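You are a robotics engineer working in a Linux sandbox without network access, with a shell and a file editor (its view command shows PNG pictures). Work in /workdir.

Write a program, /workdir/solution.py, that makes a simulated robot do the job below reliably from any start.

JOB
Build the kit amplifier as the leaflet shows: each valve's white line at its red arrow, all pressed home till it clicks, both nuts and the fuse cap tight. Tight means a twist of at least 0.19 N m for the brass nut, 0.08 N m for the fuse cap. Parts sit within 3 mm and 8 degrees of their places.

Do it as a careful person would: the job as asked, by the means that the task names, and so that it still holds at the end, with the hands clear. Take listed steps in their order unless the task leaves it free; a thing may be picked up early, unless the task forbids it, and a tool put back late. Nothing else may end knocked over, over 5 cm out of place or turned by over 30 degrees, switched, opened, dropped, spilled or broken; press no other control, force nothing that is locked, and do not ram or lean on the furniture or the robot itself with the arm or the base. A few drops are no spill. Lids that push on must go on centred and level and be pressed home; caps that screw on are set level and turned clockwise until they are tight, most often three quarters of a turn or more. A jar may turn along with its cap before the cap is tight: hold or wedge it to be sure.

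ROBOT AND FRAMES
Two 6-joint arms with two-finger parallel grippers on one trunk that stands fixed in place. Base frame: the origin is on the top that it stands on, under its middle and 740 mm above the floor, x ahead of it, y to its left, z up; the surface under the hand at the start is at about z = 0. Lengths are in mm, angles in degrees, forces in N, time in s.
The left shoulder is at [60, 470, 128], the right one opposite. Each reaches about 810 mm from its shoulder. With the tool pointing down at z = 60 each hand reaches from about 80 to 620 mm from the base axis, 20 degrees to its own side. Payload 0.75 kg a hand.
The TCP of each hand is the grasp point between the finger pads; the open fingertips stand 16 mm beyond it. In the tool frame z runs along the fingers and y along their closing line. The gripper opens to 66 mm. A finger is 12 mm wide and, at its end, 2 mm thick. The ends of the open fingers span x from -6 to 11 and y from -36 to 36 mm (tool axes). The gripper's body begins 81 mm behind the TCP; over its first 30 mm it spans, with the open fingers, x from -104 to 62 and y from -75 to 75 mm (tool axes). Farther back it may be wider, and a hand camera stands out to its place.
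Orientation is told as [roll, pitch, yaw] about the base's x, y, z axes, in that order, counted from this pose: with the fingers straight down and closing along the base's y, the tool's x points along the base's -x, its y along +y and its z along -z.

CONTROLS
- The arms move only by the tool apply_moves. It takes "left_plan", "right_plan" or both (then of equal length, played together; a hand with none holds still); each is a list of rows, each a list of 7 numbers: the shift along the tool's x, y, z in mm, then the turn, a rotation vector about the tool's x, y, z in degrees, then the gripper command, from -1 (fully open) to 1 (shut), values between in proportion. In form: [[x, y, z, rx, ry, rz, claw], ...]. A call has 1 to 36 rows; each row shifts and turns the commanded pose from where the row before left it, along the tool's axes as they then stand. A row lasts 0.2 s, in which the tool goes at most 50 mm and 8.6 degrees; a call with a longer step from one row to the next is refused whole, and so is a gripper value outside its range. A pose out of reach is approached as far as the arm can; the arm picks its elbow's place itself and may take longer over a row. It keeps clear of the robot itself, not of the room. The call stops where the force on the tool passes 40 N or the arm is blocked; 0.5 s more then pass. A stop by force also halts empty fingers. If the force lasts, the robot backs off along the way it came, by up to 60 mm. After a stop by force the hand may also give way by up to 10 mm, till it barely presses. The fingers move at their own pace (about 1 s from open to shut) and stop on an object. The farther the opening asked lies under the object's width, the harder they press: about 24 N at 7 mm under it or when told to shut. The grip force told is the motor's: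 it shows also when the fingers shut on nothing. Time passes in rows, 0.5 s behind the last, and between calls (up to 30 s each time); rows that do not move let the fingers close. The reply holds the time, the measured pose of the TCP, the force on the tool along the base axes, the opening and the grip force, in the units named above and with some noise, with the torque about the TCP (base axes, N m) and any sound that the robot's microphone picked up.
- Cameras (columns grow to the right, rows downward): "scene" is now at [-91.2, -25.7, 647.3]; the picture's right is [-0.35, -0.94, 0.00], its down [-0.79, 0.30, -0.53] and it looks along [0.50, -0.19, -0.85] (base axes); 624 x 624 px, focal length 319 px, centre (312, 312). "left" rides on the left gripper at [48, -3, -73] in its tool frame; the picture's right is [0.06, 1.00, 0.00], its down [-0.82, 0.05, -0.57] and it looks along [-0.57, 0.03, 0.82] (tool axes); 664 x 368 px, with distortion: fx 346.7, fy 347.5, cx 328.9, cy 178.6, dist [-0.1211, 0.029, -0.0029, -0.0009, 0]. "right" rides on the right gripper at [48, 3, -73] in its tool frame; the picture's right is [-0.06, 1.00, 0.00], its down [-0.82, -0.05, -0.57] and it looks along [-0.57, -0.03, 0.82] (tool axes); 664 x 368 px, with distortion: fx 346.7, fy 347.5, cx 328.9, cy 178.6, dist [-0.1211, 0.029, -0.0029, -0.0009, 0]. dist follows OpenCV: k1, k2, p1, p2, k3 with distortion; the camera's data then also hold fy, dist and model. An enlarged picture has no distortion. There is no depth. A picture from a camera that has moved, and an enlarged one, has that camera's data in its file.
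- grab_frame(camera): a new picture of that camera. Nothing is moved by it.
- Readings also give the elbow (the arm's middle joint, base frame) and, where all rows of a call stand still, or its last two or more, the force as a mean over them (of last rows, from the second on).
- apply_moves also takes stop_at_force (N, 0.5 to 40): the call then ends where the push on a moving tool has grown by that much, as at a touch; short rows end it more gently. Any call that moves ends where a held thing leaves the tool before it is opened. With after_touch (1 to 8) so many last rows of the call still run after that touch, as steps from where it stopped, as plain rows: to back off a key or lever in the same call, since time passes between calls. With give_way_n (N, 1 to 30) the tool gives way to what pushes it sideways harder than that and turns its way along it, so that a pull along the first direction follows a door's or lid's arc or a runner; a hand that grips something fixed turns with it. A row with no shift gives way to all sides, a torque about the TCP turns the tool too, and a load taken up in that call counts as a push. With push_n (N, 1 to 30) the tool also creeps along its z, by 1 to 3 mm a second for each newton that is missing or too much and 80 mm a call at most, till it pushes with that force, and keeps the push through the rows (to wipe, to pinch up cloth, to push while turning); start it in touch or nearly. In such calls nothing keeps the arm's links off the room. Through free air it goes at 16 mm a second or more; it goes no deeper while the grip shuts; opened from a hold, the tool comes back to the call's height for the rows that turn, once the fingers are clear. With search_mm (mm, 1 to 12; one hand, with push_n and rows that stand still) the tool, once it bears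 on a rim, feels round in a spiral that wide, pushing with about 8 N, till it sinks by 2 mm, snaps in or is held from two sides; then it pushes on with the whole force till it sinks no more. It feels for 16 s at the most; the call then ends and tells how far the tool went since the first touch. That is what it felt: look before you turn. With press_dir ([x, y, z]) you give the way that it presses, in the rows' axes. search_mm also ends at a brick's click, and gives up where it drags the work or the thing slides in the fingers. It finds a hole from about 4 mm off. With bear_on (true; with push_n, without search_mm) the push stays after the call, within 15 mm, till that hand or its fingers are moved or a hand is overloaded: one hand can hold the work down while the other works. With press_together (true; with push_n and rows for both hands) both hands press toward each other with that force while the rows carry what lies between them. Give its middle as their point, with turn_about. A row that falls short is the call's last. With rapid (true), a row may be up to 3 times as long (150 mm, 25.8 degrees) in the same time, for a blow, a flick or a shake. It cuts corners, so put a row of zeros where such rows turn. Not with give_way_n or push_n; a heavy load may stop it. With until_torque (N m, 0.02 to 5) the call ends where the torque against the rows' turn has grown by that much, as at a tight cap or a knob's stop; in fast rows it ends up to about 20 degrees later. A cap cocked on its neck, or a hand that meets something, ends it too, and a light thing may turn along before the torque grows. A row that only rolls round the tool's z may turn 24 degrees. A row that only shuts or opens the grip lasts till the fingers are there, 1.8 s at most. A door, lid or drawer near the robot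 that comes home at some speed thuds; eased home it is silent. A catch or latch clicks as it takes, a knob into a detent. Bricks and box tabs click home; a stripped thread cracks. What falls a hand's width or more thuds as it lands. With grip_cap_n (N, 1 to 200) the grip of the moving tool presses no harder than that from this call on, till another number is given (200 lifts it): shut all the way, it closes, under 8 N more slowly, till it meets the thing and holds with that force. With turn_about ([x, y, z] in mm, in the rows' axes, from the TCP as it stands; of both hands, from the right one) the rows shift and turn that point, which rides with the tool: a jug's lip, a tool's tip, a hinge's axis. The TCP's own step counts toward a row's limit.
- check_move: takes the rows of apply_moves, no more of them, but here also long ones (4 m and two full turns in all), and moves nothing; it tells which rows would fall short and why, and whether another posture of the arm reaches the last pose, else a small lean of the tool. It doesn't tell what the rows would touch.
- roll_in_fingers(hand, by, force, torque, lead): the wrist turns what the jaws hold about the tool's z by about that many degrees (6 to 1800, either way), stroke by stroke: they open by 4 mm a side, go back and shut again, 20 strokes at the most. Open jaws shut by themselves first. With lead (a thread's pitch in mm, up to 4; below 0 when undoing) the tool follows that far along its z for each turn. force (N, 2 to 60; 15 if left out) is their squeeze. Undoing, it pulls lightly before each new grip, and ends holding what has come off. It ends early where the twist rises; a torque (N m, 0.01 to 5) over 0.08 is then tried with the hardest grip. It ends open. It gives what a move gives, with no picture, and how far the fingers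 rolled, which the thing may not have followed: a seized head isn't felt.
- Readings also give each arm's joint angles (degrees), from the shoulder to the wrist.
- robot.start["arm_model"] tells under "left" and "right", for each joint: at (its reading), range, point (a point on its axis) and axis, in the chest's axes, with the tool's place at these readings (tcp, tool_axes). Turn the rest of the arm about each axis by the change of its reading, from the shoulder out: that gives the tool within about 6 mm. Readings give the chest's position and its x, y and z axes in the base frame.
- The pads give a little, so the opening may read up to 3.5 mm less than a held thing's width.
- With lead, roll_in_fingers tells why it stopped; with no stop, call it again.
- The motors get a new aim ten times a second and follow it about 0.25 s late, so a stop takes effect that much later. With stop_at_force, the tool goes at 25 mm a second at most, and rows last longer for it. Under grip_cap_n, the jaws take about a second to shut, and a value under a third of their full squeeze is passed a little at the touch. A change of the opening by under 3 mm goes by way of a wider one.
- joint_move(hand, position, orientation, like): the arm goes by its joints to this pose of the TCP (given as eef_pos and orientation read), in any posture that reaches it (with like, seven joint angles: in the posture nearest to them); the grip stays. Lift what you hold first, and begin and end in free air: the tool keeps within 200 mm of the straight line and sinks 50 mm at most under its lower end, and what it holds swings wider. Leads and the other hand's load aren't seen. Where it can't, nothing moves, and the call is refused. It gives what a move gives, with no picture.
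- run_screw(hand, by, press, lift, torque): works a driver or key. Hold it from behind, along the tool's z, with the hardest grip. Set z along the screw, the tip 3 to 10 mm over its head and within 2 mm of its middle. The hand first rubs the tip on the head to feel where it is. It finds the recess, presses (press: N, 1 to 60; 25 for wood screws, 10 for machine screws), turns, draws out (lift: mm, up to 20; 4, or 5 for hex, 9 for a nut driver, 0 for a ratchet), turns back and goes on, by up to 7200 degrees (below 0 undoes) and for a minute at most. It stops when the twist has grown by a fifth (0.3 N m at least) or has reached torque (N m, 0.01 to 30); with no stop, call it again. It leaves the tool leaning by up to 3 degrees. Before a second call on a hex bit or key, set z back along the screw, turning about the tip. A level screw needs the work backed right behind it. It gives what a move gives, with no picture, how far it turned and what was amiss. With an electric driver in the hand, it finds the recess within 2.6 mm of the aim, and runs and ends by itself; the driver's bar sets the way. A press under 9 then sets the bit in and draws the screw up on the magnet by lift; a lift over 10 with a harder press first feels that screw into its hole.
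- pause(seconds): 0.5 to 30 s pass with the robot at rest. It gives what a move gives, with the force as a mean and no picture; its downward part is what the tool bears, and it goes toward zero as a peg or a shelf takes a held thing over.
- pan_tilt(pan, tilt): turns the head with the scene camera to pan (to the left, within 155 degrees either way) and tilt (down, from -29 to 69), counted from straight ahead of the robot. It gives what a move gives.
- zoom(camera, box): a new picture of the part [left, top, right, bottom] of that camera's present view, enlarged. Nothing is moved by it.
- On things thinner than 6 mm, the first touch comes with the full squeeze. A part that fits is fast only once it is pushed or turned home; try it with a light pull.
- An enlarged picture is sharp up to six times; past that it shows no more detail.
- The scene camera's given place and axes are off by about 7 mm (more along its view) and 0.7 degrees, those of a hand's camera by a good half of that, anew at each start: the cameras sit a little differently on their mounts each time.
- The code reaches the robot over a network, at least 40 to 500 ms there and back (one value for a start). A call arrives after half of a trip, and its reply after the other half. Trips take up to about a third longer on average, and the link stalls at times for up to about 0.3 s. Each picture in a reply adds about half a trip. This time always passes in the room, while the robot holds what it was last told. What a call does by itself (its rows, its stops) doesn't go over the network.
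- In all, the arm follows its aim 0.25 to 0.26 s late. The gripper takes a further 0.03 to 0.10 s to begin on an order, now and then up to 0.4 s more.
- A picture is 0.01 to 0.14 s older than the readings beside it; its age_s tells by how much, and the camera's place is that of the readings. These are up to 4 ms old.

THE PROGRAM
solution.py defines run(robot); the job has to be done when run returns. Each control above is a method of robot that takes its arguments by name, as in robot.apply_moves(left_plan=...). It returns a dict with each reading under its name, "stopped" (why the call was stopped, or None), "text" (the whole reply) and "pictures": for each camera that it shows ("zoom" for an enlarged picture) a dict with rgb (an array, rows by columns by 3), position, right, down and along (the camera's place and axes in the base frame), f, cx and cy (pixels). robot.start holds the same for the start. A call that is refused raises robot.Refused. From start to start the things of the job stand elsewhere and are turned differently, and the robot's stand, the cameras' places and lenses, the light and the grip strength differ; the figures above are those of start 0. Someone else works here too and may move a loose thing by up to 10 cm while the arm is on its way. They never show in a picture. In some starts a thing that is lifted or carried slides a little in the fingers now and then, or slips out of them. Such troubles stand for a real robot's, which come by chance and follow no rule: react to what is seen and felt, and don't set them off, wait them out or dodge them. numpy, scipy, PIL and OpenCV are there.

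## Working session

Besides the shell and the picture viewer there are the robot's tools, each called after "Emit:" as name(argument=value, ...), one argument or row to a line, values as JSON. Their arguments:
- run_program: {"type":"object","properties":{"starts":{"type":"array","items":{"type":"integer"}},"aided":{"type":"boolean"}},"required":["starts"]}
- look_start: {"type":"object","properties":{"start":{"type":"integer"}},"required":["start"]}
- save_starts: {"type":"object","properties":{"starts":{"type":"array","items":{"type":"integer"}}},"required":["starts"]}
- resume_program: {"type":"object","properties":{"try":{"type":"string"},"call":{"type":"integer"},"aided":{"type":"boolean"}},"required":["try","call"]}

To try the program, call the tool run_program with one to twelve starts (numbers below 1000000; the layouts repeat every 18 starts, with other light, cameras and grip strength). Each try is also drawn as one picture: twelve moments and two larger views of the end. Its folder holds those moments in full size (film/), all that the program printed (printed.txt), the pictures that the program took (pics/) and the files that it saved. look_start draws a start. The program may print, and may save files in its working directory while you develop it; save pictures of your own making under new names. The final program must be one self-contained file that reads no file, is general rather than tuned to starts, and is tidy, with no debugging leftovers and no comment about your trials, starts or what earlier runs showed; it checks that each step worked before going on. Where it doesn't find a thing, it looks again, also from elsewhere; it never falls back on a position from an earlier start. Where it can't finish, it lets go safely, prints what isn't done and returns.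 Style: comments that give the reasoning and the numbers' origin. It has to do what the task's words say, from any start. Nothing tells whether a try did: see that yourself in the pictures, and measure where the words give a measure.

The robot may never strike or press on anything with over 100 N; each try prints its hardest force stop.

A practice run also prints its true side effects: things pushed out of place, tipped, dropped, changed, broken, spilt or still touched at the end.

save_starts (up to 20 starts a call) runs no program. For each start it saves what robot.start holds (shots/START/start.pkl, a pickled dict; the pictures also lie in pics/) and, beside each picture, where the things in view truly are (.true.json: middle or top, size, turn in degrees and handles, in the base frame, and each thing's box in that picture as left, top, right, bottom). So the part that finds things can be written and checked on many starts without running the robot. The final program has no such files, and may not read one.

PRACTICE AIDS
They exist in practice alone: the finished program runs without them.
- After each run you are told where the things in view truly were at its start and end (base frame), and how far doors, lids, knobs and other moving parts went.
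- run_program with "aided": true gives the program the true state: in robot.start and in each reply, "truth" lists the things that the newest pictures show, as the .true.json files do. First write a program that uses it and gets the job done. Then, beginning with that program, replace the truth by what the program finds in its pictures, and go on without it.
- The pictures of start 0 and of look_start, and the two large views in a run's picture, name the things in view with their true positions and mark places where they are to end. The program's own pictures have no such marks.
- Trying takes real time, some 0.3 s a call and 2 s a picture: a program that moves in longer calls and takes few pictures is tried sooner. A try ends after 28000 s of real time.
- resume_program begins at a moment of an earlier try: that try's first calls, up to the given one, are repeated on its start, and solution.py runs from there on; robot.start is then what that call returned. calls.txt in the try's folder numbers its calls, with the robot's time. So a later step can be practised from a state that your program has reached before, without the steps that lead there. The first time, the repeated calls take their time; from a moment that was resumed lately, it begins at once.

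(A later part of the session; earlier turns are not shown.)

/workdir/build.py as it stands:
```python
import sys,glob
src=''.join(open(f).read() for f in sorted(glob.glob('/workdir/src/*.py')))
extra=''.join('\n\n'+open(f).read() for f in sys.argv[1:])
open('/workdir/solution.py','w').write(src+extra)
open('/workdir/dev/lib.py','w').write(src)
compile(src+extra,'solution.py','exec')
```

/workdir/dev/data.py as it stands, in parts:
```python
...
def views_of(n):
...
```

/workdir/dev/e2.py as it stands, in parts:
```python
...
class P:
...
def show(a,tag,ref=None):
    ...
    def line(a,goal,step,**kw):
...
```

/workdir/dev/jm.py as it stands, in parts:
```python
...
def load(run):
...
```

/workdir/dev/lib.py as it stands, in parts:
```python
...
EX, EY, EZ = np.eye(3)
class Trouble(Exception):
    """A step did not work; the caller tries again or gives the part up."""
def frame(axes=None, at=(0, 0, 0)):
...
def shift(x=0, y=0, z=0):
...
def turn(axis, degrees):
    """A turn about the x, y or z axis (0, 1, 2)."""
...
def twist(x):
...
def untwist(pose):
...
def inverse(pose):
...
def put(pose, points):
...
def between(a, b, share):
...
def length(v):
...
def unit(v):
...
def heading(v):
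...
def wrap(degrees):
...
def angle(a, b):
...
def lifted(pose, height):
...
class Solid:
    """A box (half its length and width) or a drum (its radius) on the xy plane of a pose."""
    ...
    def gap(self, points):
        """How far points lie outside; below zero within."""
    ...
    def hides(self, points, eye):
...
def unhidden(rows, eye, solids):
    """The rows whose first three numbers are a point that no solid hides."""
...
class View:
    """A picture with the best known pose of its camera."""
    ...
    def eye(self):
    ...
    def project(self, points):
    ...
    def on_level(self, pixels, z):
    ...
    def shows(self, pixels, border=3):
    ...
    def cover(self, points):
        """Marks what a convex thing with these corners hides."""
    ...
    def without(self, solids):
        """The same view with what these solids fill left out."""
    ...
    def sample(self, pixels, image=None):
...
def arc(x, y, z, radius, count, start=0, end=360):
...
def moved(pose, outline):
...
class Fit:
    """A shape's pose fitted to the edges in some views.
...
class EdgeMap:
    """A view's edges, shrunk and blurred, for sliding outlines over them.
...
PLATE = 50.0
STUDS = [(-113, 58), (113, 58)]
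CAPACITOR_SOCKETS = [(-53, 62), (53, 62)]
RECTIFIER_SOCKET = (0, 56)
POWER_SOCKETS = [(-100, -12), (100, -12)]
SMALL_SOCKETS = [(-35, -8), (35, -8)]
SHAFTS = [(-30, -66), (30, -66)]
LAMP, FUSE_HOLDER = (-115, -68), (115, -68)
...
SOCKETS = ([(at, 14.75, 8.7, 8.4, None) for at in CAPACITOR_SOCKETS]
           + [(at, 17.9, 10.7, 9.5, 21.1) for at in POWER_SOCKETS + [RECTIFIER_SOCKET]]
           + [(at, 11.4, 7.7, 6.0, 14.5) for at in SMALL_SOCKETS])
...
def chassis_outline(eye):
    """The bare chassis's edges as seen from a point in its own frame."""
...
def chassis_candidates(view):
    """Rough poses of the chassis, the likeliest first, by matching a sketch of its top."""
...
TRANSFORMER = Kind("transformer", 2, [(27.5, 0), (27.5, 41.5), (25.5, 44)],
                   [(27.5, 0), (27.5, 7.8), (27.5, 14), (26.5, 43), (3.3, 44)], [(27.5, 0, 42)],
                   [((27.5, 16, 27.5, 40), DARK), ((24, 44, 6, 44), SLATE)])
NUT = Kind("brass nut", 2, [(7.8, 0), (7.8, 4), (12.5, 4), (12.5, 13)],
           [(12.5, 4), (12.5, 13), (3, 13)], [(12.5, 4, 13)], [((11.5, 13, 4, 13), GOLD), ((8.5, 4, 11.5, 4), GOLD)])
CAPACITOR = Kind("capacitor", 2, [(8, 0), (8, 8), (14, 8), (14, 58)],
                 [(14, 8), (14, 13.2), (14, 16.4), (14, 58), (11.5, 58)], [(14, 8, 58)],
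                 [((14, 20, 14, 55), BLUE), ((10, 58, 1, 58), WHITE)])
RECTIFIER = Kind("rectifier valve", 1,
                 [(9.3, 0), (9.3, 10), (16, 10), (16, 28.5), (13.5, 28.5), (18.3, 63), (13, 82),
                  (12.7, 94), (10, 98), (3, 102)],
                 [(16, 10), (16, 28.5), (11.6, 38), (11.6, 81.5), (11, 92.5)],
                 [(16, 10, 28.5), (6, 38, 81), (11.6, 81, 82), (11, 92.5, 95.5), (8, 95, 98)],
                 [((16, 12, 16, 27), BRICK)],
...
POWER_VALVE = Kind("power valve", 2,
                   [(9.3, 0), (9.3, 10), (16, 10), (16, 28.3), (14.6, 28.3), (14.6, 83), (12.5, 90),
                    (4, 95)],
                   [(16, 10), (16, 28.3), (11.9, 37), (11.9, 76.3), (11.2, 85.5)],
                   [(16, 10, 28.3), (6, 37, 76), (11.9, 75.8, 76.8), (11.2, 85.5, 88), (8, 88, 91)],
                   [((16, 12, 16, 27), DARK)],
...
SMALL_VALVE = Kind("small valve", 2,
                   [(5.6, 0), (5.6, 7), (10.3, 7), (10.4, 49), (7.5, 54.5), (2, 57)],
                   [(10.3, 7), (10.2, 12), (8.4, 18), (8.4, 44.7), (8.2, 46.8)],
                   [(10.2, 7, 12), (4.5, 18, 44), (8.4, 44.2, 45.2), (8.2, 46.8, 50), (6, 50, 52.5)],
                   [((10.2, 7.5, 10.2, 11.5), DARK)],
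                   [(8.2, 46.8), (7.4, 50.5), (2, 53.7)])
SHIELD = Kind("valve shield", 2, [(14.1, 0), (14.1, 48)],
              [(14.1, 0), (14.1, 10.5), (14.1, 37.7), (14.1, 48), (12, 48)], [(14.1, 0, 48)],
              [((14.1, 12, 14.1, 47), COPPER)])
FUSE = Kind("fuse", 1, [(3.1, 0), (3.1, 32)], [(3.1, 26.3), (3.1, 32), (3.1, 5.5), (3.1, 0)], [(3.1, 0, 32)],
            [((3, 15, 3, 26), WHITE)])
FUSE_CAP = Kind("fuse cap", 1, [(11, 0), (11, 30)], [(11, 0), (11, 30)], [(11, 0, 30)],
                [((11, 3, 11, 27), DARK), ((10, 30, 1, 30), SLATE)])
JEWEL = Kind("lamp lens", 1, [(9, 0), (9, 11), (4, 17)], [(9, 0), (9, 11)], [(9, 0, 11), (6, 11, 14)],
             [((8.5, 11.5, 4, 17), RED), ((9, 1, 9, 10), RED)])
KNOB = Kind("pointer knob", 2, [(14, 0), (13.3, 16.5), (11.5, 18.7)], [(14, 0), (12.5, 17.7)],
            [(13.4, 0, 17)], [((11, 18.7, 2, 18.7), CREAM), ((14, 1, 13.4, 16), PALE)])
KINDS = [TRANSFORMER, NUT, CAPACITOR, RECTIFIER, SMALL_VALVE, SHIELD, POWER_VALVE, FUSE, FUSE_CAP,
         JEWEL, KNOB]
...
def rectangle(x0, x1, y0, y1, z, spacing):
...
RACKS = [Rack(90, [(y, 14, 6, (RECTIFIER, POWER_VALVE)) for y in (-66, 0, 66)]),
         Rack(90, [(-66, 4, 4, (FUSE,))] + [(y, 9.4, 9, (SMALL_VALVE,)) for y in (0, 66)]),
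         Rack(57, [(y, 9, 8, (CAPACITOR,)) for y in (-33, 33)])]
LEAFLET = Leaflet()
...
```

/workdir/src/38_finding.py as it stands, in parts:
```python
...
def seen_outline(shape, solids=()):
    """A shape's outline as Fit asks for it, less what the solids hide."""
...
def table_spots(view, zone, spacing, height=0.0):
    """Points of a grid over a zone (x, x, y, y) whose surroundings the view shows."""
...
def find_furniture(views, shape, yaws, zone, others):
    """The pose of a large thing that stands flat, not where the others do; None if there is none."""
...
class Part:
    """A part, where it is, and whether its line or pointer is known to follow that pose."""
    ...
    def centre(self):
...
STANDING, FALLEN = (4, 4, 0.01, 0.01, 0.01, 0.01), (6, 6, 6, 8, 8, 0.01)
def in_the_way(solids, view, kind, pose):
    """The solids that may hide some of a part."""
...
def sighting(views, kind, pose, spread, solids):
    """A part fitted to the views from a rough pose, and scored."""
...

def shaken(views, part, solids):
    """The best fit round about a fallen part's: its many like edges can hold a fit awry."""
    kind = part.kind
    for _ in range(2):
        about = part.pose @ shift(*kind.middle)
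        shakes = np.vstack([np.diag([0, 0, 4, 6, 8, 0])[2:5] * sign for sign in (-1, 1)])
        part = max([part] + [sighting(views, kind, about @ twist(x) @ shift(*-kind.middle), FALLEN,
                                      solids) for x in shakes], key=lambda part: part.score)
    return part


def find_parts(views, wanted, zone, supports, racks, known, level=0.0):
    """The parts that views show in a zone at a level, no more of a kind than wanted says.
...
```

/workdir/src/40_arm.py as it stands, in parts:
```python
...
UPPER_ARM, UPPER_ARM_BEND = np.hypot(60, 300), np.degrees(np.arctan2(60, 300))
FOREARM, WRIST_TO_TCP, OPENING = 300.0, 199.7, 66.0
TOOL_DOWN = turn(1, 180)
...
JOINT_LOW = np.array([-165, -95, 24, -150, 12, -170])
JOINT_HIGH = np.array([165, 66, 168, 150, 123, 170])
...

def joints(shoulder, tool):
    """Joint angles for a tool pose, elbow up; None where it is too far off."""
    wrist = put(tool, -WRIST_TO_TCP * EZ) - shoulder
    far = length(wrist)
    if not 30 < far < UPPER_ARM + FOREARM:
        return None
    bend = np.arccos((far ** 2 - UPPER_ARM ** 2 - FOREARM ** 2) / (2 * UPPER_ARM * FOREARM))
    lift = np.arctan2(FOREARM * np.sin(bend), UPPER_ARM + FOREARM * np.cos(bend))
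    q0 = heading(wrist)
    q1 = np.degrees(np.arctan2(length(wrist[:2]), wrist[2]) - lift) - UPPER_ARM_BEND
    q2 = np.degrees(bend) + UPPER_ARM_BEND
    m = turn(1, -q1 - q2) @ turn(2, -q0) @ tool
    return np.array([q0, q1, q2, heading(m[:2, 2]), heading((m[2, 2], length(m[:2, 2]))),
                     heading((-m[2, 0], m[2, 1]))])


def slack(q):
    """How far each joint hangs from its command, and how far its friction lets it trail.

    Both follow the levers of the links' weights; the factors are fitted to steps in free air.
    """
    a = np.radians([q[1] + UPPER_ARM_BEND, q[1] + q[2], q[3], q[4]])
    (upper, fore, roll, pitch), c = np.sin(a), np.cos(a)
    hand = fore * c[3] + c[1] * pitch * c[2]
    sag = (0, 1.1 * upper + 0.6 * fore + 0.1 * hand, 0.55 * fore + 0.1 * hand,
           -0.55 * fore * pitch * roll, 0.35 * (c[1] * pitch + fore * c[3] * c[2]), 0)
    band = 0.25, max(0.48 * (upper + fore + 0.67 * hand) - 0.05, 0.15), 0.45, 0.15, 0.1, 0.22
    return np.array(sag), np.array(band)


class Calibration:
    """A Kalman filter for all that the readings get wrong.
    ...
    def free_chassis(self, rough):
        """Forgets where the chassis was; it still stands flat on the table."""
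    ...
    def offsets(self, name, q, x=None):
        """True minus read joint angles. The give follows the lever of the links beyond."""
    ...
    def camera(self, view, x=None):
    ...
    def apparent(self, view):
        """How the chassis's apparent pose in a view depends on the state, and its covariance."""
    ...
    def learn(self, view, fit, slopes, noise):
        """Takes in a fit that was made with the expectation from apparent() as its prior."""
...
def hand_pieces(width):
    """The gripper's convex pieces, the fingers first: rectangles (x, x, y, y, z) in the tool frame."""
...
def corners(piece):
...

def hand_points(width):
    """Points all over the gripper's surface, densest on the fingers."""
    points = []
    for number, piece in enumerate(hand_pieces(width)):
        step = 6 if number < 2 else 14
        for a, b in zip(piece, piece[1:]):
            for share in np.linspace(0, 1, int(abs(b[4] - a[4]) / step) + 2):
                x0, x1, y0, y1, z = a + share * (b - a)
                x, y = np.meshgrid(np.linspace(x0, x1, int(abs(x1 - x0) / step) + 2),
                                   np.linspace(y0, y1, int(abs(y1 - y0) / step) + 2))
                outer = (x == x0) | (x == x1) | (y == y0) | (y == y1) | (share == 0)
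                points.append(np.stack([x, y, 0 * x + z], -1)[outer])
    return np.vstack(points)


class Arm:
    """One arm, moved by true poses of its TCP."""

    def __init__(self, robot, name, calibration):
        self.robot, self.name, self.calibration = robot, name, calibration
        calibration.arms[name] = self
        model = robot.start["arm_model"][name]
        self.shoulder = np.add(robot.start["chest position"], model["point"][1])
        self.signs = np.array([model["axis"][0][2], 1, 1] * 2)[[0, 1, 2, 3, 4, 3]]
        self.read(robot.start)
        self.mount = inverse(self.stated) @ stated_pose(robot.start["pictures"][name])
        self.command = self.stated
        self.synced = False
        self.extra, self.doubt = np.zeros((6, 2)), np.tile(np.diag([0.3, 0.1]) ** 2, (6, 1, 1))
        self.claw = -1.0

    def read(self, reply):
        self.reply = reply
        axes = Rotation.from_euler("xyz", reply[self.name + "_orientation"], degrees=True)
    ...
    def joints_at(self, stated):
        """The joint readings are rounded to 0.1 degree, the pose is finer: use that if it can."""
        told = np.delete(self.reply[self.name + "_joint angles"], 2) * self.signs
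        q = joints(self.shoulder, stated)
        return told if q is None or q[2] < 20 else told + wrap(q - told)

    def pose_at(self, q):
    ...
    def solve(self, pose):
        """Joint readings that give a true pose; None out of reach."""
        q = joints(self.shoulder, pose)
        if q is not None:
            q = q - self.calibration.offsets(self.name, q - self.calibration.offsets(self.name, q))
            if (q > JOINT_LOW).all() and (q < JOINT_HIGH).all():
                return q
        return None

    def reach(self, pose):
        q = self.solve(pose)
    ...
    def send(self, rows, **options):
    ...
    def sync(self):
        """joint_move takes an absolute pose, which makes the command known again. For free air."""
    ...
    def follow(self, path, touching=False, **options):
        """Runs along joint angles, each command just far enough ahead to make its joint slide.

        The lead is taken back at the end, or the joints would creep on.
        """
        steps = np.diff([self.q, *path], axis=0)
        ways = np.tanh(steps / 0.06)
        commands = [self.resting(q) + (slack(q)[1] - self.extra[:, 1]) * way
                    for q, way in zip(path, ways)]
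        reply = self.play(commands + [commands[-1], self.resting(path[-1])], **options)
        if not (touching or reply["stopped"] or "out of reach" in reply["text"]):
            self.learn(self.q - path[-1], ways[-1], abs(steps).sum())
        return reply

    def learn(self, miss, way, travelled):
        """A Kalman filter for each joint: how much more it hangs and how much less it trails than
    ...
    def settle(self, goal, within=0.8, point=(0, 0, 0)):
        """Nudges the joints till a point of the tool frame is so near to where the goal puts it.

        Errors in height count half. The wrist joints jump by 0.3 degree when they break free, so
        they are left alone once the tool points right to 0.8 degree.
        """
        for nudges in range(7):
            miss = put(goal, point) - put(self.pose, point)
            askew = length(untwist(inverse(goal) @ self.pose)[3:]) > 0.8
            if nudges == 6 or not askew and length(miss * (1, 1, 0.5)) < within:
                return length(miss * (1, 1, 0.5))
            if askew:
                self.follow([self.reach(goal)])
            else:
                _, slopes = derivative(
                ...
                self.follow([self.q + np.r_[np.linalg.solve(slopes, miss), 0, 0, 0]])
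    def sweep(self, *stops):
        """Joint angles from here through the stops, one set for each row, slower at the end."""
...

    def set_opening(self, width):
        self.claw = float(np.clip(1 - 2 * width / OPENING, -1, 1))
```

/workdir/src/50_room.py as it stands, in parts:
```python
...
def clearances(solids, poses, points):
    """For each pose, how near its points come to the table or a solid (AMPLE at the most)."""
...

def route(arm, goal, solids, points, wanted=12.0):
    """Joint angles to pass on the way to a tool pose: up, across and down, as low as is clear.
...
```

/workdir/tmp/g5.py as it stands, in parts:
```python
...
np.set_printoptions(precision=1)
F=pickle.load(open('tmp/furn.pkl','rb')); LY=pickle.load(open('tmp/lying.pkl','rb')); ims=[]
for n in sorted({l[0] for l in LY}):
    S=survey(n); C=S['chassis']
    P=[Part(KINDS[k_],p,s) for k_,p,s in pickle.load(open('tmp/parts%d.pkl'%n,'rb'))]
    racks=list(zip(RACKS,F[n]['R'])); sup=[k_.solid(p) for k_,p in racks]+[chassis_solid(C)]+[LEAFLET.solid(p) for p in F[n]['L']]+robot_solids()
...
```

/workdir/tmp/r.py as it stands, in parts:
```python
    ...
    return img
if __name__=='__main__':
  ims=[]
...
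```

```bash
cd /workdir; python3 - <<'E'
s=open('src/40_arm.py').read()
a=s.index('def joints('); b=s.index('def slack')
s=s[:a]+'''def joints(shoulder, tools):
    """Joint angles for tool poses, elbow up; NaN where one is too far off."""
    wrist = tools[..., :3, 3] - WRIST_TO_TCP * tools[..., :3, 2] - shoulder
    cosine = (length(wrist) ** 2 - UPPER_ARM ** 2 - FOREARM ** 2) / (2 * UPPER_ARM * FOREARM)
    bend = np.arccos(np.where(abs(cosine) < 1, cosine, np.nan))
    waist = np.arctan2(wrist[..., 1], wrist[..., 0])
    upper = (np.arctan2(length(wrist[..., :2]), wrist[..., 2])
             - np.arctan2(FOREARM * np.sin(bend), UPPER_ARM + FOREARM * np.cos(bend)))
    # The rows of the tool's axes, turned back by the waist and by the forearm's pitch.
    x, y, z = np.moveaxis(tools[..., :3, :3], -2, 0)
    c, s = np.cos(waist)[..., None], np.sin(waist)[..., None]
    x, y = c * x + s * y, c * y - s * x
    c, s = np.cos(upper + bend)[..., None], np.sin(upper + bend)[..., None]
    x, z = c * x - s * z, s * x + c * z
    q = [waist, upper, bend, np.arctan2(y[..., 2], x[..., 2]),
         np.arctan2(np.hypot(x[..., 2], y[..., 2]), z[..., 2]), np.arctan2(z[..., 1], -z[..., 0])]
    return np.degrees(np.stack(q, -1)) + (0, -UPPER_ARM_BEND, UPPER_ARM_BEND, 0, 0, 0)


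'''+s[b:]
s=s.replace("return told if q is None or q[2] < 20 else told + wrap(q - told)","return told + wrap(q - told) if q[2] > 20 else told")
s=s.replace('''        q = joints(self.shoulder, pose)
        if q is not None:
            q = q - self.calibration.offsets(self.name, q - self.calibration.offsets(self.name, q))
            if (q > JOINT_LOW).all() and (q < JOINT_HIGH).all():
                return q
        return None
''','''        q = joints(self.shoulder, pose)
        q = q - self.calibration.offsets(self.name, q - self.calibration.offsets(self.name, q))
        return q if (q > JOINT_LOW).all() and (q < JOINT_HIGH).all() else None

    def elbow_y(self, q):
        waist, upper = np.radians(q[..., 0]), np.radians(q[..., 1] + UPPER_ARM_BEND)
        return self.shoulder[1] + UPPER_ARM * np.sin(upper) * np.sin(waist)
''')
s=s.replace('''def hand_points(width):
    """Points all over the gripper's surface, densest on the fingers."""
    points = []
    for number, piece in enumerate(hand_pieces(width)):
        step = 6 if number < 2 else 14
''','''def surface(pieces, step):
    """Points all over some pieces of the gripper, no farther apart than the step."""
    points = []
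    for piece in pieces:
''')
s=s.replace('''    return np.vstack(points)


class Arm''','''    return np.vstack(points)


def finger_points(width):
    return surface(hand_pieces(width)[:2], 8)


BODY_POINTS = surface(hand_pieces(0)[2:], 20)


class Arm''')
s=s.replace('if not (touching or reply["stopped"] or "out of reach" in reply["text"]):','if self.synced and not touching:')
s=s.replace('''        for nudges in range(7):''','''        for nudges in range(5):''').replace("if nudges == 6 or not askew and length(miss * (1, 1, 0.5)) < within:","if nudges == 4 or not askew and length(miss * (1, 1, 0.5)) < within + 0.15 * nudges:")
s=s.replace('''    def set_opening(self, width):
        self.claw = float(np.clip(1 - 2 * width / OPENING, -1, 1))
''','''    def line(self, goal, step, **options):
        """Goes straight to a pose, by at most so many mm a row."""
        self.sync()
        start = self.pose
        whole = untwist(inverse(start) @ goal)
        count = int(max(length(whole[:3]) / step, length(whole[3:]) / 6)) + 1
        return self.follow(np.array([self.reach(between(start, goal, (k + 1) / count))
                                     for k in range(count)]), **options)

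    def rows(self, step, count=1):
        """Rows that each shift and turn the tool by a twist, with the grip as it is."""
        return [[*map(float, step), self.claw]] * count

    def set_opening(self, width):
        """The fingers follow during the next rows."""
        self.claw = float(np.clip(1 - 2 * width / OPENING, -1, 1))

    def jaws(self, width, **options):
        self.set_opening(width)
        return self.send(self.rows(np.zeros(6)), **options)
''')
open('src/40_arm.py','w').write(s)

s=open('src/50_room.py').read()
a=s.index('def route')
s=s[:a]+'''def route(arm, goal, solids, points, wall):
    """Joint angles to pass on the way to a tool pose: up, across and down, as low as is clear.

    It keeps 12 mm from the solids, though near its ends it need be no clearer than they are.
    Long ways pass over the tallest loose part (108 mm), in case one has been moved unseen.
    """
    def overhead(pose, level):
        """Raises the lowest point to a level. Out of reach, the hand leans back over it."""
        lowest = min(put(pose, points), key=lambda point: point[2])
        stops, rise = [], level - lowest[2]
        axis = unit(np.cross(EZ, arm.shoulder - lowest))
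        for step in np.diff(np.r_[0:rise:25, max(rise, 0)]):
            pose, lowest = lifted(pose, step), lowest + step * EZ
            for _ in range(20):
                q = arm.solve(pose)
                if q is not None and q[2] > 30:
                    stops.append(q)
                    break
                pose = shift(*lowest) @ twist(np.r_[0, 0, 0, axis]) @ shift(*-lowest) @ pose
        return stops

    def shortfall(stops):
        path = [arm.q]
        for a, b in zip([arm.q] + stops, stops):
            count = int(abs(b - a) @ (0.6, 0.6, 0.5, 0.3, 0.3, 0.12)) + 1
            path += [a + (b - a) * (k + 1) / count for k in range(count)]
        poses = np.array([arm.pose_at(q) for q in path])
        gaps = np.minimum(clearances(solids, poses, points), arm.elbow_y(np.array(path)) - wall - 23)
        away = length(poses[:, None, :3, 3] - poses[[0, -1], :3, 3])
        return (np.minimum((gaps[[0, -1]] - 1 + 0.05 * away).min(1), 12) - gaps).max()

    start, end, options = arm.pose, arm.reach(goal), []
    near = length(goal[:3, 3] - start[:3, 3]) < 70
    for tucked in (False, True):
        for level in (0, 90, 125, 170, 215, 280)[0 if near else 2:]:
            ups, downs = overhead(start, level), overhead(goal, level)[::-1] + [end]
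            middle = []
            if tucked:
                # The arm folds before it swings round, which keeps it off the far things.
                folded = np.array([0, -15, 95, 0, 95, 0])
                middle = [folded + q * (1, 0, 0, 0, 0, 1) for q in ([arm.q, *ups][-1], downs[0])]
            options.append((shortfall(ups + middle + downs), ups + middle + downs))
            if options[-1][0] <= 0:
                return options[-1][1]
    missing, stops = min(options, key=lambda option: option[0])
    if missing > 8:
        raise Trouble("no clear way")
    return stops
'''
open('src/50_room.py','w').write(s)

s=open('src/38_finding.py').read()
s=s.replace('''def shaken(''','''def recognised(view, kind, pose, spread, solids, reach):
    """A part that should be within reach mm of a pose, fitted from there and from the best match."""
    middle, scale = put(pose, kind.middle), view.scale(put(pose, kind.middle))
    outline = seen_outline(kind, in_the_way(solids, view, kind, pose))(view, pose)
    guesses = [pose]
    if len(outline):
        offset = EdgeMap(view, 0.8 * scale).best(moved(pose, outline), reach * scale)[1]
        guesses.append(shift(*(view.on_level(view.project(middle) + offset, middle[2]) - middle)) @ pose)
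    return max((sighting([view], kind, guess, spread, solids) for guess in guesses),
               key=lambda part: part.score)


def shaken(''')
s+='''

# A valve's white line runs up its base: the base's radius, and the heights between which to look.
BASES = {RECTIFIER: (16.2, 13, 26), POWER_VALVE: (16.2, 13, 26), SMALL_VALVE: (10.5, 8, 11.3)}
DEGREES = np.arange(360)


def ridges(view, rings, width):
    """For each degree round some rings, how much lighter it is than both its sides."""
    tone = np.median(view.sample(view.project(rings)).min(-1), 0)
    tone = np.mean([np.roll(tone, k) for k in range(-int(width / 4), int(width / 4) + 1)], 0)
    sides = np.roll(tone, int(width)), np.roll(tone, -int(width))
    return tone - np.maximum(*sides), tone - np.minimum(*sides)


def peak(values, near, span):
    """The middle of the hump of some values by degree that lies within a span of a degree."""
    around = near + np.arange(-span, span + 1)
    values = np.nan_to_num(values[around % 360])
    weights = np.maximum(values - 0.4 * values.max(), 0) + 1e-9
    return weights @ around / weights.sum()


def line_contrast(view, kind, pose):
    """How clearly a white line of 2.2 mm shows at each degree round a valve; NaN where unseen."""
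    radius, low, high = BASES[kind]
    rings = np.array([moved(pose, arc(0, 0, z, radius, 360, -0.5, 359.5))[:, :3]
                      for z in np.linspace(low, high, 5)])
    facing = heading(put(inverse(pose), view.eye))
    seen = (abs(wrap(DEGREES - facing)) < 58) & view.shows(view.project(rings)).all(0)
    return np.where(seen, ridges(view, rings, np.degrees(2.2 / radius))[0], np.nan)


def pointer_turn(view, pose):
    """How far a knob's black pointer lies from the +y of its pose; None if it doesn't show."""
    rings = np.array([moved(pose, arc(0, 0, KNOB.height, r, 360, -0.5, 359.5))[:, :3]
                      for r in np.linspace(6, 10, 5)])
    darkness = -ridges(view, rings, 18)[1]
    return wrap(peak(darkness, darkness.argmax(), 15) - 90) if darkness.max() > 25 else None
'''
open('src/38_finding.py','w').write(s)
E
cat > src/60_bench.py <<'E'


# ---------------------------------------------------------------------------------------------
# The bench: what is known to be where, and how to find out
# ---------------------------------------------------------------------------------------------

# The table within reach of the arms: x from, x to, y from, y to.
TABLE = (-60, 640, -680, 500)
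AZIMUTHS = np.arange(0, 360, 10)
SPINS = np.array([turn(2, azimuth) for azimuth in AZIMUTHS])


def pointing_down(at, yaw=0.0, pitch=0.0):
    return shift(*at) @ turn(2, yaw) @ turn(1, pitch) @ TOOL_DOWN


def robot_solids():
    """The flange of the head's pole, and each arm's plate, base and the box behind it."""
    solids = [Solid(np.eye(4), 35, 52)]
    for y in (-470, 470):
        solids += [Solid(shift(60, y), 12, 99), Solid(shift(60, y), 100, 72),
                   Solid(shift(-70, y), 65, half=(65, 60))]
    return solids


class Bench:
    """The robot and its map of the table."""

    def __init__(self, robot):
        self.robot, self.calibration = robot, Calibration()
        self.arms = [Arm(robot, name, self.calibration) for name in ("left", "right")]
        self.loose, self.mounted, self.lookalikes = [], [], []
        self.racks, self.leaflets = [], []
        # A wall may stand on the right, out of the pictures: it is taken to be as near as the
        # arm's base and the parts allow.
        self.wall = -590.0
        self.overview = self.mosaic = self.clutter = None

    @property
    def chassis(self):
        return self.calibration.chassis()

    def supports(self):
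        return ([shape.solid(pose) for shape, pose in self.racks]
                + [LEAFLET.solid(pose) for pose in self.leaflets]
                + [Solid(self.chassis, PLATE + 1, half=(162, 97))] + robot_solids())

    def parts(self, but=None):
        for part in self.mounted:
            part.pose = self.chassis @ part.seat
        return [part for part in self.loose + self.mounted + self.lookalikes if part is not but]

    def solids(self, but=None):
        """All that hides things."""
        return self.supports() + [part.solid for part in self.parts(but)]

    def obstacles(self, but=None):
        """All that a hand must keep off. The robot itself gives its pole a wide berth."""
        fittings = ([(at, PLATE + height, radius) for at, radius, height, _, _ in SOCKETS]
                    + [(at, 108, 3) for at in STUDS] + [(at, 63.5, 3) for at in SHAFTS]
                    + [(LAMP, 61, 4.6), (FUSE_HOLDER, 68, 7)])
        return (self.solids(but) + [Solid(self.chassis @ shift(*at), *size) for at, *size in fittings]
                + [Solid(np.eye(4), 700, 26), Solid(np.eye(4), 40, 60),
                   Solid(shift(300, self.wall - 50), 900, half=(700, 50))])

    # Looking

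    def look(self, camera, points=None, margin=12):
        """A picture with the hands masked; enlarged about some points, if those are given."""
        if points is None:
            view = self.view(self.robot.grab_frame(camera=camera)["pictures"][camera], camera)
        else:
            whole = self.overview
            if camera != "scene":
                whole = View(self.robot.start["pictures"][camera], camera)
                whole.joints = self.calibration.arms[camera].q
            whole.pose = self.calibration.camera(whole)
            pixels, scale = whole.project(points), whole.scale(points.mean(0))
            half = np.maximum(np.ptp(pixels, axis=0) / 2 + margin * scale, 32 * scale)
            half = whole.size * np.clip((half / whole.size).max(), 1 / 12, 1 / 2)
            middle = np.clip((pixels.min(0) + pixels.max(0)) / 2, half, whole.size - half)
            view = self.view(self.zoom(camera, *middle - half, *middle + half), camera)
        return view

    def zoom(self, camera, *box):
        return self.robot.zoom(camera=camera, box=[*map(float, box)])["pictures"]["zoom"]

    def view(self, picture, camera):
        view = View(picture, camera)
        for arm in self.arms:
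            if camera == arm.name:
                view.joints = arm.joints_at(view.stated @ inverse(arm.mount))
            if camera in ("scene", arm.name):
                for piece in hand_pieces(arm.width)[:None if camera == "scene" else 2]:
                    view.cover(put(arm.pose, corners(piece)))
        view.pose = self.calibration.camera(view)
        return view

    def fit_chassis(self, view, wide=False, learn=True, hiding=()):
        """Fits the chassis to a view; if that holds, the calibration learns from it."""
        def outline(view, pose):
            rows = chassis_outline(put(inverse(pose), view.eye))
            return unhidden(np.column_stack([put(pose, rows[:, :3]), rows]), view.eye, hiding)[:, 3:]

        hiding = [*hiding, *(part.solid for part in self.parts() if part in self.mounted)]
        slopes, noise, expected = self.calibration.apparent(view)
        start = self.chassis
        if wide:
            # Before calibration a hand's camera points wrong by up to 10 degrees, about any axis.
            edges = EdgeMap(view, 2, 1.0)
            poses = [start @ turn(2, yaw) for yaw in (-6, -3, 0, 3, 6)]
            (_, offset), start = max(((edges.best(moved(pose, outline(view, pose)), 70), pose)
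                                      for pose in poses), key=lambda entry: entry[0][0])
            swing = np.r_[0, 0, 0, np.degrees(offset[::-1] / view.focal * (-1, 1)), 0]
            start = view.pose @ twist(swing) @ inverse(view.pose) @ start
        fit = Fit([view], outline, self.chassis, expected, (8, 6, 4, 3, 2, 2)[0 if wide else 1:], start)
        fit.sound = fit.support > 0.45 and fit.hits > 25
        if learn and fit.sound:
            self.calibration.learn(view, fit, slopes, noise)
        return fit

    def find_chassis(self):
        self.overview = self.look("scene")
        for rough in [self.chassis] * bool(self.racks) + chassis_candidates(self.overview):
            self.calibration.free_chassis(rough)
            plate = put(rough, rectangle(-150, 150, -95, 95, PLATE, 30)[:, :3])
            if self.fit_chassis(self.look("scene", plate, 25), wide=True).sound:
                return
        raise Trouble("the chassis is not to be seen")

    def calibrate(self):
        """Each hand looks at the chassis from five sides, high above all that stands about."""
        for arm in self.arms:
            higher = lifted(arm.pose, max(230 - arm.pose[2, 3], 0))
            stops = [q for q in map(arm.solve, (higher, self.home(arm))) if q is not None]
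            arm.sync()
            arm.follow(arm.sweep(*stops))
        self.robot.pan_tilt(pan=0, tilt=60)
        self.find_chassis()
        for arm in self.arms:
            middle, good = self.chassis[:3, 3], 0
            for aside, pitch, height, back in ((0, 0, 220, 90), (60, 0, 190, 70), (0, -25, 190, 110),
                                               (-60, 0, 190, 70), (0, 15, 200, 70)):
                yaw = heading(middle - arm.shoulder) + aside
                way = (middle - put(turn(2, yaw), back * EX) - arm.shoulder) * (1, 1, 0)
                at = arm.shoulder * (1, 1, 0) + unit(way) * min(length(way), 470) + height * EZ
                q = arm.solve(pointing_down(at, yaw, pitch))
                if q is not None:
                    arm.sync()
                    arm.follow(arm.sweep(q))
                    good += self.fit_chassis(self.look(arm.name), wide=good < 3).sound
            arm.follow(arm.sweep(arm.reach(self.home(arm))))
            if good < 3:
                raise Trouble(f"the {arm.name} hand's camera does not make out the chassis")

    def survey(self):
        """Maps the table from eight enlarged pictures of the scene camera, joined into one."""
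        for arm in self.arms:
            self.park(arm)
        self.find_chassis()
        side = int(0.48 * self.overview.focal[0])
        tiles = [[self.zoom("scene", x, y, x + side, y + side) for x in 312 + side * np.arange(-2, 2)]
                 for y in (322 - side, 322)]
        joined = np.vstack([np.hstack([tile["rgb"] for tile in row]) for row in tiles])
        self.mosaic = self.view({**tiles[0][0], "rgb": joined}, "scene")
        self.overview.pose = self.mosaic.pose
        if not self.racks:
            self.map_furniture()
        self.map_parts()

    def map_furniture(self):
        for _ in range(2):
            pose = find_furniture([self.overview, self.mosaic], LEAFLET, range(-24, 25, 2),
                                  (380, 710, -500, 930), self.supports()[:-7])
            self.leaflets += [pose] * (pose is not None)
        for rack in RACKS:
            pose = find_furniture([self.mosaic], rack, range(-6, 7, 2), TABLE, self.supports()[:-7])
            self.racks += [(rack, pose)] * (pose is not None)

    def map_parts(self):
        """Forgets the parts that are no longer where they were, and finds all that are missing."""
        view = self.mosaic
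        for part in list(self.loose):
            hiding = in_the_way(self.solids(part), view, part.kind, part.pose)
            shown = unhidden(put(part.pose, part.kind.points), view.eye, hiding)
            in_sight = view.shows(view.project(shown)).sum() > 0.5 * len(part.kind.points)
            if in_sight and recognised(view, part.kind, part.pose, STANDING, hiding, 2).score < 0.35:
                self.loose.remove(part)
        self.adopt([view], self.missing(), TABLE)
        # Edges that no known thing explains may be those of something low, like another kit's parts.
        plain = view.without(self.solids())
        plain.covered = cv2.dilate(plain.covered, np.ones((9, 9)))
        edges = np.clip((view.slopes - 3) / 6, 0, 1) * (plain.covered == 0)
        self.clutter = cv2.GaussianBlur(edges.astype(np.float32), (0, 0), 3 * view.scale(300 * EX))

    def missing(self):
        have = [part.kind for part in self.loose + self.mounted]
        return {kind: kind.count - have.count(kind) for kind in KINDS if have.count(kind) < kind.count}

    def adopt(self, views, wanted, zone, level=0.0):
        found = find_parts(views, wanted, zone, self.supports(), self.racks, self.parts(), level)
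        self.loose += found
        self.wall = min([self.wall] + [part.centre[1] - 95 for part in found])
        return found

    def cluttered(self, points):
        """How much unexplained detail the scene camera saw at some points, from 0 to 1."""
        return self.mosaic.sample(self.mosaic.project(points), self.clutter)[..., 0]

    def in_sight(self, view, points):
        """Which points a view shows."""
        shown = view.shows(view.project(points))
        for solid in self.solids():
            shown &= ~solid.hides(points, view.eye)
        return shown

    def search(self, kind):
        """Looks for a part with the hands' cameras: first where the scene camera can't see."""
        x, y = np.meshgrid(np.arange(*TABLE[:2], 20), np.arange(*TABLE[2:], 20))
        spots = np.stack([x.ravel(), y.ravel(), 0.0 * x.ravel() + 10], 1)
        far = np.min([length(spots - arm.shoulder) for arm in self.arms], 0)
        free = np.min([solid.gap(spots) for solid in self.supports()], 0) > 12
        order = np.argsort(far + 1000 * self.in_sight(self.mosaic, spots))
        spots = spots[order][(free & (far < 660))[order]]
        while len(spots):
            near = length(spots - spots[0]) < 70
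            middle = spots[near].mean(0)
            view = self.look_from_above(middle)
            if view is not None:
                zone = np.repeat(middle[:2], 2) + (-130, 130, -130, 130)
                if self.adopt([view], {kind: 1}, zone):
                    return
                near = (length(spots - middle) < 110) & self.in_sight(view, spots)
            near[0] = True
            spots = spots[~near]
        raise Trouble(f"no {kind.name} is to be found")

    def look_from_above(self, point):
        """A hand's picture of a point from 230 mm away; None if no hand has a clear view."""
        arm = min(self.arms, key=lambda arm: length(arm.shoulder - point))
        # The camera looks between the fingers at this point of the tool frame.
        aim = put(arm.mount, 230 * unit(np.array([0, -0.2, 1])))
        tilts = np.array([turn(1, tilt) for tilt in (0, 20, -20, 40)])
        tools = (shift(*point) @ SPINS[::3, None, None] @ tilts[:, None] @ SPINS[::3] @ TOOL_DOWN
                 @ shift(*-aim)).reshape(-1, 4, 4)
        eyes = (tools @ arm.mount)[:, :3, 3]
        costs = self.strain(arm, tools) + 8 * (1 - unit(eyes - point)[:, 2])
        hand = np.vstack([BODY_POINTS, finger_points(OPENING)])
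        for k in np.argsort(costs)[:min(np.isfinite(costs).sum(), 100)]:
            if (len(unhidden(point[None], eyes[k], self.supports()))
                    and clearances(self.obstacles(), tools[k:k + 1], hand) > 15):
                self.take_turn(arm)
                arm.set_opening(OPENING)
                self.travel(arm, tools[k])
                return self.look(arm.name)
        return None

    # Moving about

    def strain(self, arm, tools):
        """What a posture costs: nothing with all joints well within their ranges, infinity beyond.

        The elbow has the widest margin, since the joints jitter when the arm is nearly straight.
        """
        q = joints(arm.shoulder, tools) - self.calibration.offsets(arm.name, np.zeros(6))
        low, high = q - JOINT_LOW, JOINT_HIGH - q
        cramped = np.maximum(1 - np.minimum(low / (20, 20, 45, 30, 20, 20), high / 15), 0)
        cost = cramped ** 2 @ (4, 4, 7, 4, 4, 2) + (q[..., 3] / 60) ** 2
        possible = (np.minimum(low, high) > 3).all(-1) & (arm.elbow_y(q) > self.wall + 35)
        return np.where(possible, cost, np.inf)

    @staticmethod
    def home(arm):
        """Where a hand waits: out of the other's way and of the scene camera's view of the table."""
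        return pointing_down((300, arm.shoulder[1], 280))

    def park(self, arm):
        if length(arm.pose[:3, 3] - self.home(arm)[:3, 3]) > 60:
            self.travel(arm, self.home(arm))

    def take_turn(self, arm):
        for other in self.arms:
            if other is not arm:
                self.park(other)

    def travel(self, arm, goal):
        """Takes a hand, and what it holds, through free air to a pose."""
        width = arm.width if arm.load else max(arm.width, (1 - arm.claw) * OPENING / 2)
        points = [BODY_POINTS, finger_points(width)]
        if arm.load:
            points.append(put(arm.hold, arm.load.kind.points))
        arm.sync()
        stops = route(arm, goal, self.obstacles(arm.load), np.vstack(points), self.wall)
        if arm.follow(arm.sweep(*stops))["stopped"]:
            raise Trouble(f"the {arm.name} arm met something on its way")
E
cat > src/70_plan.py <<'E'


# ---------------------------------------------------------------------------------------------
# Choosing hands, grasps and ways. Costs are rough measures of risk: 1 is worth avoiding.
# ---------------------------------------------------------------------------------------------

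# Where the pads meet a part: the height on its axis, and how far beyond the TCP that lies. The
# second grip is nearer the fingertips, for where they would come too near the table.
GRIPS = {TRANSFORMER: [(28, 6), (26, 11)], NUT: [(8.5, 10), (10, 12)],
         CAPACITOR: [(41, 5), (38, 11)], RECTIFIER: [(63, 5), (63, 11)],
         SMALL_VALVE: [(38, 6), (36, 11)], SHIELD: [(38, 6), (36, 11)],
         POWER_VALVE: [(57, 5), (57, 11)], FUSE: [(28, 12), (27, 14.5)],
         FUSE_CAP: [(22, 10), (24, 12)], JEWEL: [(7, 12), (8, 13.5)], KNOB: [(11, 10), (12, 12)]}
TILTS = (0, 12, -12, 25, -25, 45, -45, 60, -60)
KEYED, SCREWED = (*BASES, KNOB), (NUT, FUSE_CAP)
# Setting a part down on the way and taking it up again.
DETOUR = 3.0


def girth(kind):
    return 2 * np.interp(GRIPS[kind][0][0], *kind.profile.T[::-1])


def standoff(kind, grasp):
    """How far back along the tool the fingertips are well clear of a part (35 mm at least)."""
    depths = (grasp[..., :3, 2] @ kind.points.T).min(-1) - (grasp[..., :3, 2] * grasp[..., :3, 3]).sum(-1)
    return np.maximum(26.5 - depths, 35)


def backed(tools, distances):
    tools = np.array(tools)
    tools[..., :3, 3] -= np.asarray(distances)[..., None] * tools[..., :3, 2]
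    return tools


def spans(free):
    """For each azimuth, how many degrees are free without a break before it and after it."""
    return [10 * (np.cumprod([np.roll(free, sign * k, -1) for k in range(36)], 0).sum(0) - 1)
            for sign in (1, -1)]


class Place:
    """Where a part belongs: its pose on the chassis, and the height of its foot at the first touch."""

    def __init__(self, kind, at, foot, rim):
        self.kind, self.seat, self.rise = kind, shift(*at, foot), rim - foot


class Planner:
    """Weighs the ways to bring parts of one kind to their places.

    A table holds a cost for each grasp: a row for each grip and tilt, a column for each azimuth
    about the part's axis. A grasp is the tool's pose in the part's frame.
    """

    def __init__(self, bench, kind):
        self.bench, self.kind, self.tables, self.free_spots = bench, kind, {}, None
        rows = [shift(z=height) @ turn(1, tilt) @ TOOL_DOWN @ shift(z=-depth)
                for height, depth in GRIPS[kind] for tilt in TILTS]
        self.grasps = SPINS @ np.array(rows)[:, None]
        self.second_grip = np.repeat([0, 0.4], len(TILTS))[:, None]

    def table(self, arm, pose, grasps, rise, but=None, fine=False):
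        """The cost of each grasp of a part at a pose, and the opening to come and go with.

        The part must be able to rise by so much. Fine work wants a steady, upright hand.
        """
        key = arm.name, pose.tobytes(), grasps.tobytes()
        if key not in self.tables:
            tools, strain = pose @ grasps, self.bench.strain
            leaning = np.degrees(np.arccos(np.clip(-tools[..., 2, 2], -1, 1)))
            costs = (strain(arm, tools) * (1 if fine else 0.5) + (leaning / (15 if fine else 40)) ** 2
                     + 0.3 * strain(arm, lifted(tools, rise))
                     + 0.1 * strain(arm, backed(tools, standoff(self.kind, grasps))))
            costs[leaning > 75] = np.inf
            openings, open_to = np.zeros(costs.shape), np.isfinite(costs)
            if open_to.any():
                extra, openings[open_to] = self.room(tools[open_to], but, not fine)
                costs[open_to] += extra
            self.tables[key] = costs, openings
        return self.tables[key]

    def room(self, tools, but, on_table):
        """What the things round a hand cost, and how wide its fingers can open."""
        solids = self.bench.obstacles(but)
        gaps = clearances(solids, tools, BODY_POINTS)
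        costs, openings = np.full(len(tools), np.inf), np.zeros(len(tools))
        for margin, needed, cost in ((9, 4, 0), (5, 3, 1), (3, 1.5, 3), (2, -1, 10)):
            left = np.flatnonzero(np.isinf(costs) & (gaps > 3))
            if len(left):
                opening = min(girth(self.kind) + 2 * margin, OPENING)
                # Below the fingertips 1 mm is enough: hence the lift.
                fits = left[clearances(solids, lifted(tools[left], needed - 1),
                                       finger_points(opening)) > needed]
                costs[fits], openings[fits] = cost, opening
        if on_table:
            tips = np.array([(x, side * (girth(self.kind) / 2 + out), 13, 1)
                             for x in (-5, 5) for side in (-1, 1) for out in (6, 13)])
            tips = (tips @ tools.transpose(0, 2, 1))[..., :3]
            costs += 8 * (self.bench.cluttered(tips) * (tips[..., 2] < 18)).mean(1)
        return costs + (np.maximum(15 - gaps, 0) / 8) ** 2, openings

    def at_place(self, arm, place, grasps):
        """The table for mounting a part."""
        pose = self.bench.chassis @ place.seat
        costs, openings = self.table(arm, pose, grasps, place.rise + 6, arm.load, fine=True)
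        # The hand's camera looks along the tool's -x, and should have the chassis before it.
        inward = unit(self.bench.chassis[:2, 3] - pose[:2, 3])
        costs = costs + 0.3 * (1 + (pose @ grasps)[..., :2, 0] @ inward)
        if self.kind in SCREWED:
            costs = costs + 120 / np.maximum(sum(spans(costs < costs.min(-1)[:, None] + 5)), 1)
        return costs, openings

    def spots(self):
        """Bare places on the table to stand a part on, and what each costs."""
        if self.free_spots is None:
            bench, radius = self.bench, self.kind.radius
            spots = table_spots(bench.mosaic, (0, 560, -560, 480), 30)
            gaps = np.min([solid.gap(spots + 5 * EZ) for solid in bench.obstacles()], 0) - radius
            keep = (gaps > 14) & bench.in_sight(bench.mosaic, spots + 25 * EZ)
            spots, gaps = spots[keep], gaps[keep]
            around = spots[:, None] + np.vstack([arc(0, 0, 3, r, 12)[:, :3]
                                                 for r in (5, radius, radius + 12)])
            self.free_spots = spots, 20 * bench.cluttered(around).mean(1) + (np.maximum(40 - gaps, 0) / 20) ** 2
        return self.free_spots

    def likely_spots(self, giver, taken, taker, target):
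        """The few spots most worth weighing in full, judged by the arms' reach alone."""
        spots, costs = self.spots()
        places = np.array([shift(*spot) for spot in spots])[:, None, None]
        for arm, grasps in ((giver, taken), (taker, self.grasps[:5])):
            tools = places @ grasps[:, ::3]
            costs = costs + (0.6 * self.bench.strain(arm, lifted(tools, 20))
                             + 3 * (1 + tools[..., 2, 2])).min((1, 2))
        costs, chosen = costs + length(spots - target) / 500, []
        for k in np.argsort(costs)[:np.isfinite(costs).sum()]:
            if len(chosen) < 3 and all(length(spots[k] - spots[j]) > 50 for j in chosen):
                chosen.append(k)
        return [(shift(*spots[k]), self.free_spots[1][k]) for k in chosen]

    def ways(self, part, place, arm):
        """Yields (cost, grasp, opening to take it with, spot or None) for an arm.

        If the arm already holds the part, its grasp is given. A part that is round, or whose
        line is yet unknown, can be mounted at any azimuth; else only at the one it was taken at.
        """
        def mounting(costs):
            if self.kind not in KEYED:
                return np.broadcast_to(costs.min(1)[:, None], costs.shape)
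            if part.marked:
                return costs
            luck = np.minimum(costs, costs.min() + DETOUR + 1).mean(1)
            return np.broadcast_to(luck[:, None], costs.shape)

        if arm.load is part:
            grasps = (SPINS @ inverse(arm.hold))[None]
            taking, openings = np.where(AZIMUTHS == 0, 0, np.inf)[None], np.zeros((1, 36))
        else:
            grasps = self.grasps
            taking, openings = self.table(arm, part.pose, grasps, 25, part)
            taking = taking + self.second_grip
        if np.isinf(taking).all():
            return
        direct = taking + mounting(self.at_place(arm, place, grasps)[0])
        best = np.unravel_index(direct.argmin(), direct.shape)
        yield direct[best], grasps[best], openings[best], None
        if direct[best] < taking.min() + DETOUR + 1:
            return
        target = put(self.bench.chassis, place.seat[:3, 3])
        for taker in self.bench.arms:
            later = self.at_place(taker, place, self.grasps)[0] + self.second_grip
            if np.isinf(later).all():
                continue
            # By the time it is taken up again its line is known.
            if not (self.kind in KEYED and part.marked):
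                later = np.broadcast_to(later.min(1)[:, None], later.shape)
            usable = grasps[taking.min(1) < taking.min() + 6]
            for spot, cost in self.likely_spots(arm, usable, taker, target):
                down = self.table(arm, spot, grasps, 15, arm.load)[0]
                up = self.table(taker, spot, self.grasps, 25, arm.load)[0]
                for k, spin in enumerate(SPINS):
                    first = taking + np.roll(down, -k, 1)
                    second = min((np.roll(up, -k, 1) + later).min(), 40)
                    best = np.unravel_index(first.argmin(), first.shape)
                    yield DETOUR + cost + first[best] + second, grasps[best], openings[best], spot @ spin

    def best(self, part, place, arms):
        """The cheapest way: (cost, arm, grasp, opening, spot or None)."""
        ways = [(way[0], arm, *way[1:]) for arm in arms for way in self.ways(part, place, arm)]
        return min(ways, key=lambda way: way[0], default=(np.inf,))
E
python3 - <<'E'
s=open('/workdir/src/40_arm.py').read()
s=s.replace("        self.claw = -1.0\n","        self.claw = -1.0\n        # The part in the fingers, and its pose in the tool frame.\n        self.load = self.hold = None\n")
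open('/workdir/src/40_arm.py','w').write(s)
E
cat > tmp/p1.py <<'E'
import sys; sys.path[:0]=['dev','tmp']
from data import *
np.set_printoptions(precision=0)
F=pickle.load(open('tmp/furn.pkl','rb'))
class R: start=pickle.load(open('shots/0/start.pkl','rb'))
def mkbench(n):
    S,v,ov=views_of(n); b=Bench(R); b.calibration.free_chassis(S['chassis']); b.mosaic=v; b.overview=ov; b.racks=list(zip(RACKS,F[n]['R'])); b.leaflets=F[n]['L']
    b.loose=[Part(KINDS[k_],p,s) for k_,p,s in pickle.load(open('tmp/parts%d.pkl'%n,'rb'))]
    if n==29: [p for p in b.loose if p.kind is FUSE_CAP][0].pose=shift(135,-575)
    b.wall=min([-590]+[p.centre[1]-95 for p in b.loose]); b.adopt=lambda *a: None; L=list(b.loose); b.map_parts(); b.loose=L
    for a in b.arms: a.q=a.solve(b.home(a)); a.width=66
    return b
def goto(b,a,T):
    pts=[BODY_POINTS,finger_points(a.width)]+([put(a.hold,a.load.kind.points)] if a.load else [])
    try: a.q=route(a,T,b.obstacles(a.load),np.vstack(pts),b.wall)[-1]
    except Trouble as e: a.q=a.solve(T) if a.solve(T) is not None else a.q; return '!'+str(e)
    return ''
tl=lambda T: round(angle(T[:3,2],-EZ))
if __name__=='__main__':
  rng=np.random.default_rng(0)
  for n in map(int,sys.argv[1:]):
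    b=mkbench(n); t0=time.time(); out=[]; relays=0
    for kind,places in steps():
        while places:
            pl=Planner(b,kind); parts=[p for p in b.loose if p.kind is kind]
            part,place,way=choose(pl,parts,places); places.remove(place); txt=''; tot=way[0]
            for hop in range(4):
                if np.isinf(way[0]): txt+=' STUCK'; break
                _,a,G,op,_=way; T=part.pose@G
                for o in b.arms:
                    if o is not a and length(o.pose[:3,3]-b.home(o)[:3,3])>60: txt+=goto(b,o,b.home(o))
                a.width=op; txt+=goto(b,a,backed(T,standoff(kind,G)))+' %s^%d/%d'%(a.name[0],tl(T),(op-girth(kind))/2)
                if kind in KEYED and not part.marked: y=turn(2,rng.uniform(0,360)); part.pose=part.pose@y; G=inverse(y)@G; part.marked=True
                a.load,a.hold,a.width=part,inverse(G),girth(kind); a.q=a.reach(lifted(T,25)); pl=Planner(b,kind); way=pl.best(part,place,[a])
                if np.isinf(way[0]): txt+=' STUCK2'; a.load=None; break
                spot=way[4]
                if spot is None:
                    c=pl.at_place(a,place,(SPINS@G)[None])[0][0]; k=0 if kind in KEYED else c.argmin(); T=b.chassis@place.seat@SPINS[k]@G
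                    txt+=goto(b,a,lifted(T,place.rise+6))+' in %d c%.1f'%(tl(T),c[k]); a.load=None; a.q=a.reach(backed(T,standoff(kind,G))); break
                T=spot@G; txt+=goto(b,a,lifted(T,15))+' v%d@%d,%d'%(tl(T),*spot[:2,3]); part.pose=spot; a.load=None; a.q=a.reach(backed(T,standoff(kind,G))); relays+=1
                way=Planner(b,kind).best(part,place,b.arms)
            b.loose.remove(part); part.seat=place.seat; b.mounted.append(part)
            if tot>7 or '!' in txt or 'STUCK' in txt or hop>1: out.append('%s %.0f:%s'%(kind.name,tot,txt))
    print(n,'%.0fs'%(time.time()-t0),'relays',relays,' | '.join(out),flush=True)
E
cat > src/80_job.py <<'E'


def steps():
    """The leaflet's steps in their order: a kind of part and its places."""
    listed = [(TRANSFORMER, STUDS, 50, 108), (NUT, STUDS, 94, 108),
              (CAPACITOR, CAPACITOR_SOCKETS, 50, 58.7), (RECTIFIER, [RECTIFIER_SOCKET], 50, 60.7),
              (SMALL_VALVE, SMALL_SOCKETS, 50, 57.7), (SHIELD, SMALL_SOCKETS, 50, 108),
              (POWER_VALVE, POWER_SOCKETS, 50, 60.7), (FUSE, [FUSE_HOLDER], 54, 68),
              (FUSE_CAP, [FUSE_HOLDER], 58, 86), (JEWEL, [LAMP], 51.5, 61), (KNOB, SHAFTS, 53, 63.5)]
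    return [(kind, [Place(kind, at, foot, rim) for at in places]) for kind, places, foot, rim in listed]


def choose(planner, parts, places):
    """The part and place to do next, with an eye to the pair that is left, and the way."""
    ways = {(part, place): planner.best(part, place, planner.bench.arms)
            for part in parts for place in places}

    def in_all(pair):
        rest = [way[0] for other, way in ways.items() if not set(other) & set(pair)]
        return ways[pair][0] + 0.9 * min(min(rest, default=0), 30)

    pair = min(ways, key=in_all)
    return *pair, ways[pair]
E
python3 build.py; (timeout 560 python3 tmp/p1.py 18 19 20 21 22 > tmp/o1 2>&1 & timeout 560 python3 tmp/p1.py 23 24 29 30 35 > tmp/o2 2>&1; wait); cat tmp/o1 tmp/o2
```

```text
18 39s relays 4 
19 42s relays 4 
20 44s relays 3 rectifier valve inf: STUCK | small valve 8:!no clear way r^29/9!no clear way v60@45,-185 r^12/9 in 12 c0.9
21 42s relays 3 small valve inf: STUCK
22 41s relays 3 fuse cap 1:!no clear way r^12/9!no clear way in 12 c1.2
23 44s relays 3 valve shield 0: r^0/9!no clear way in 0 c0.0 | power valve inf: STUCK | fuse cap 1:!no clear way r^12/9!no clear way in 12 c1.3
24 46s relays 4 valve shield 1: r^12/9!no clear way in 12 c0.7 | pointer knob 3: l^12/8!no clear way v12@105,-95 r^0/8 in 0 c0.1
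29 42s relays 3 small valve inf: STUCK
30 65s relays 7 power valve 7: r^33/9 v60@225,-365 r^0/9 in 0 c0.0
35 28s relays 2 
```

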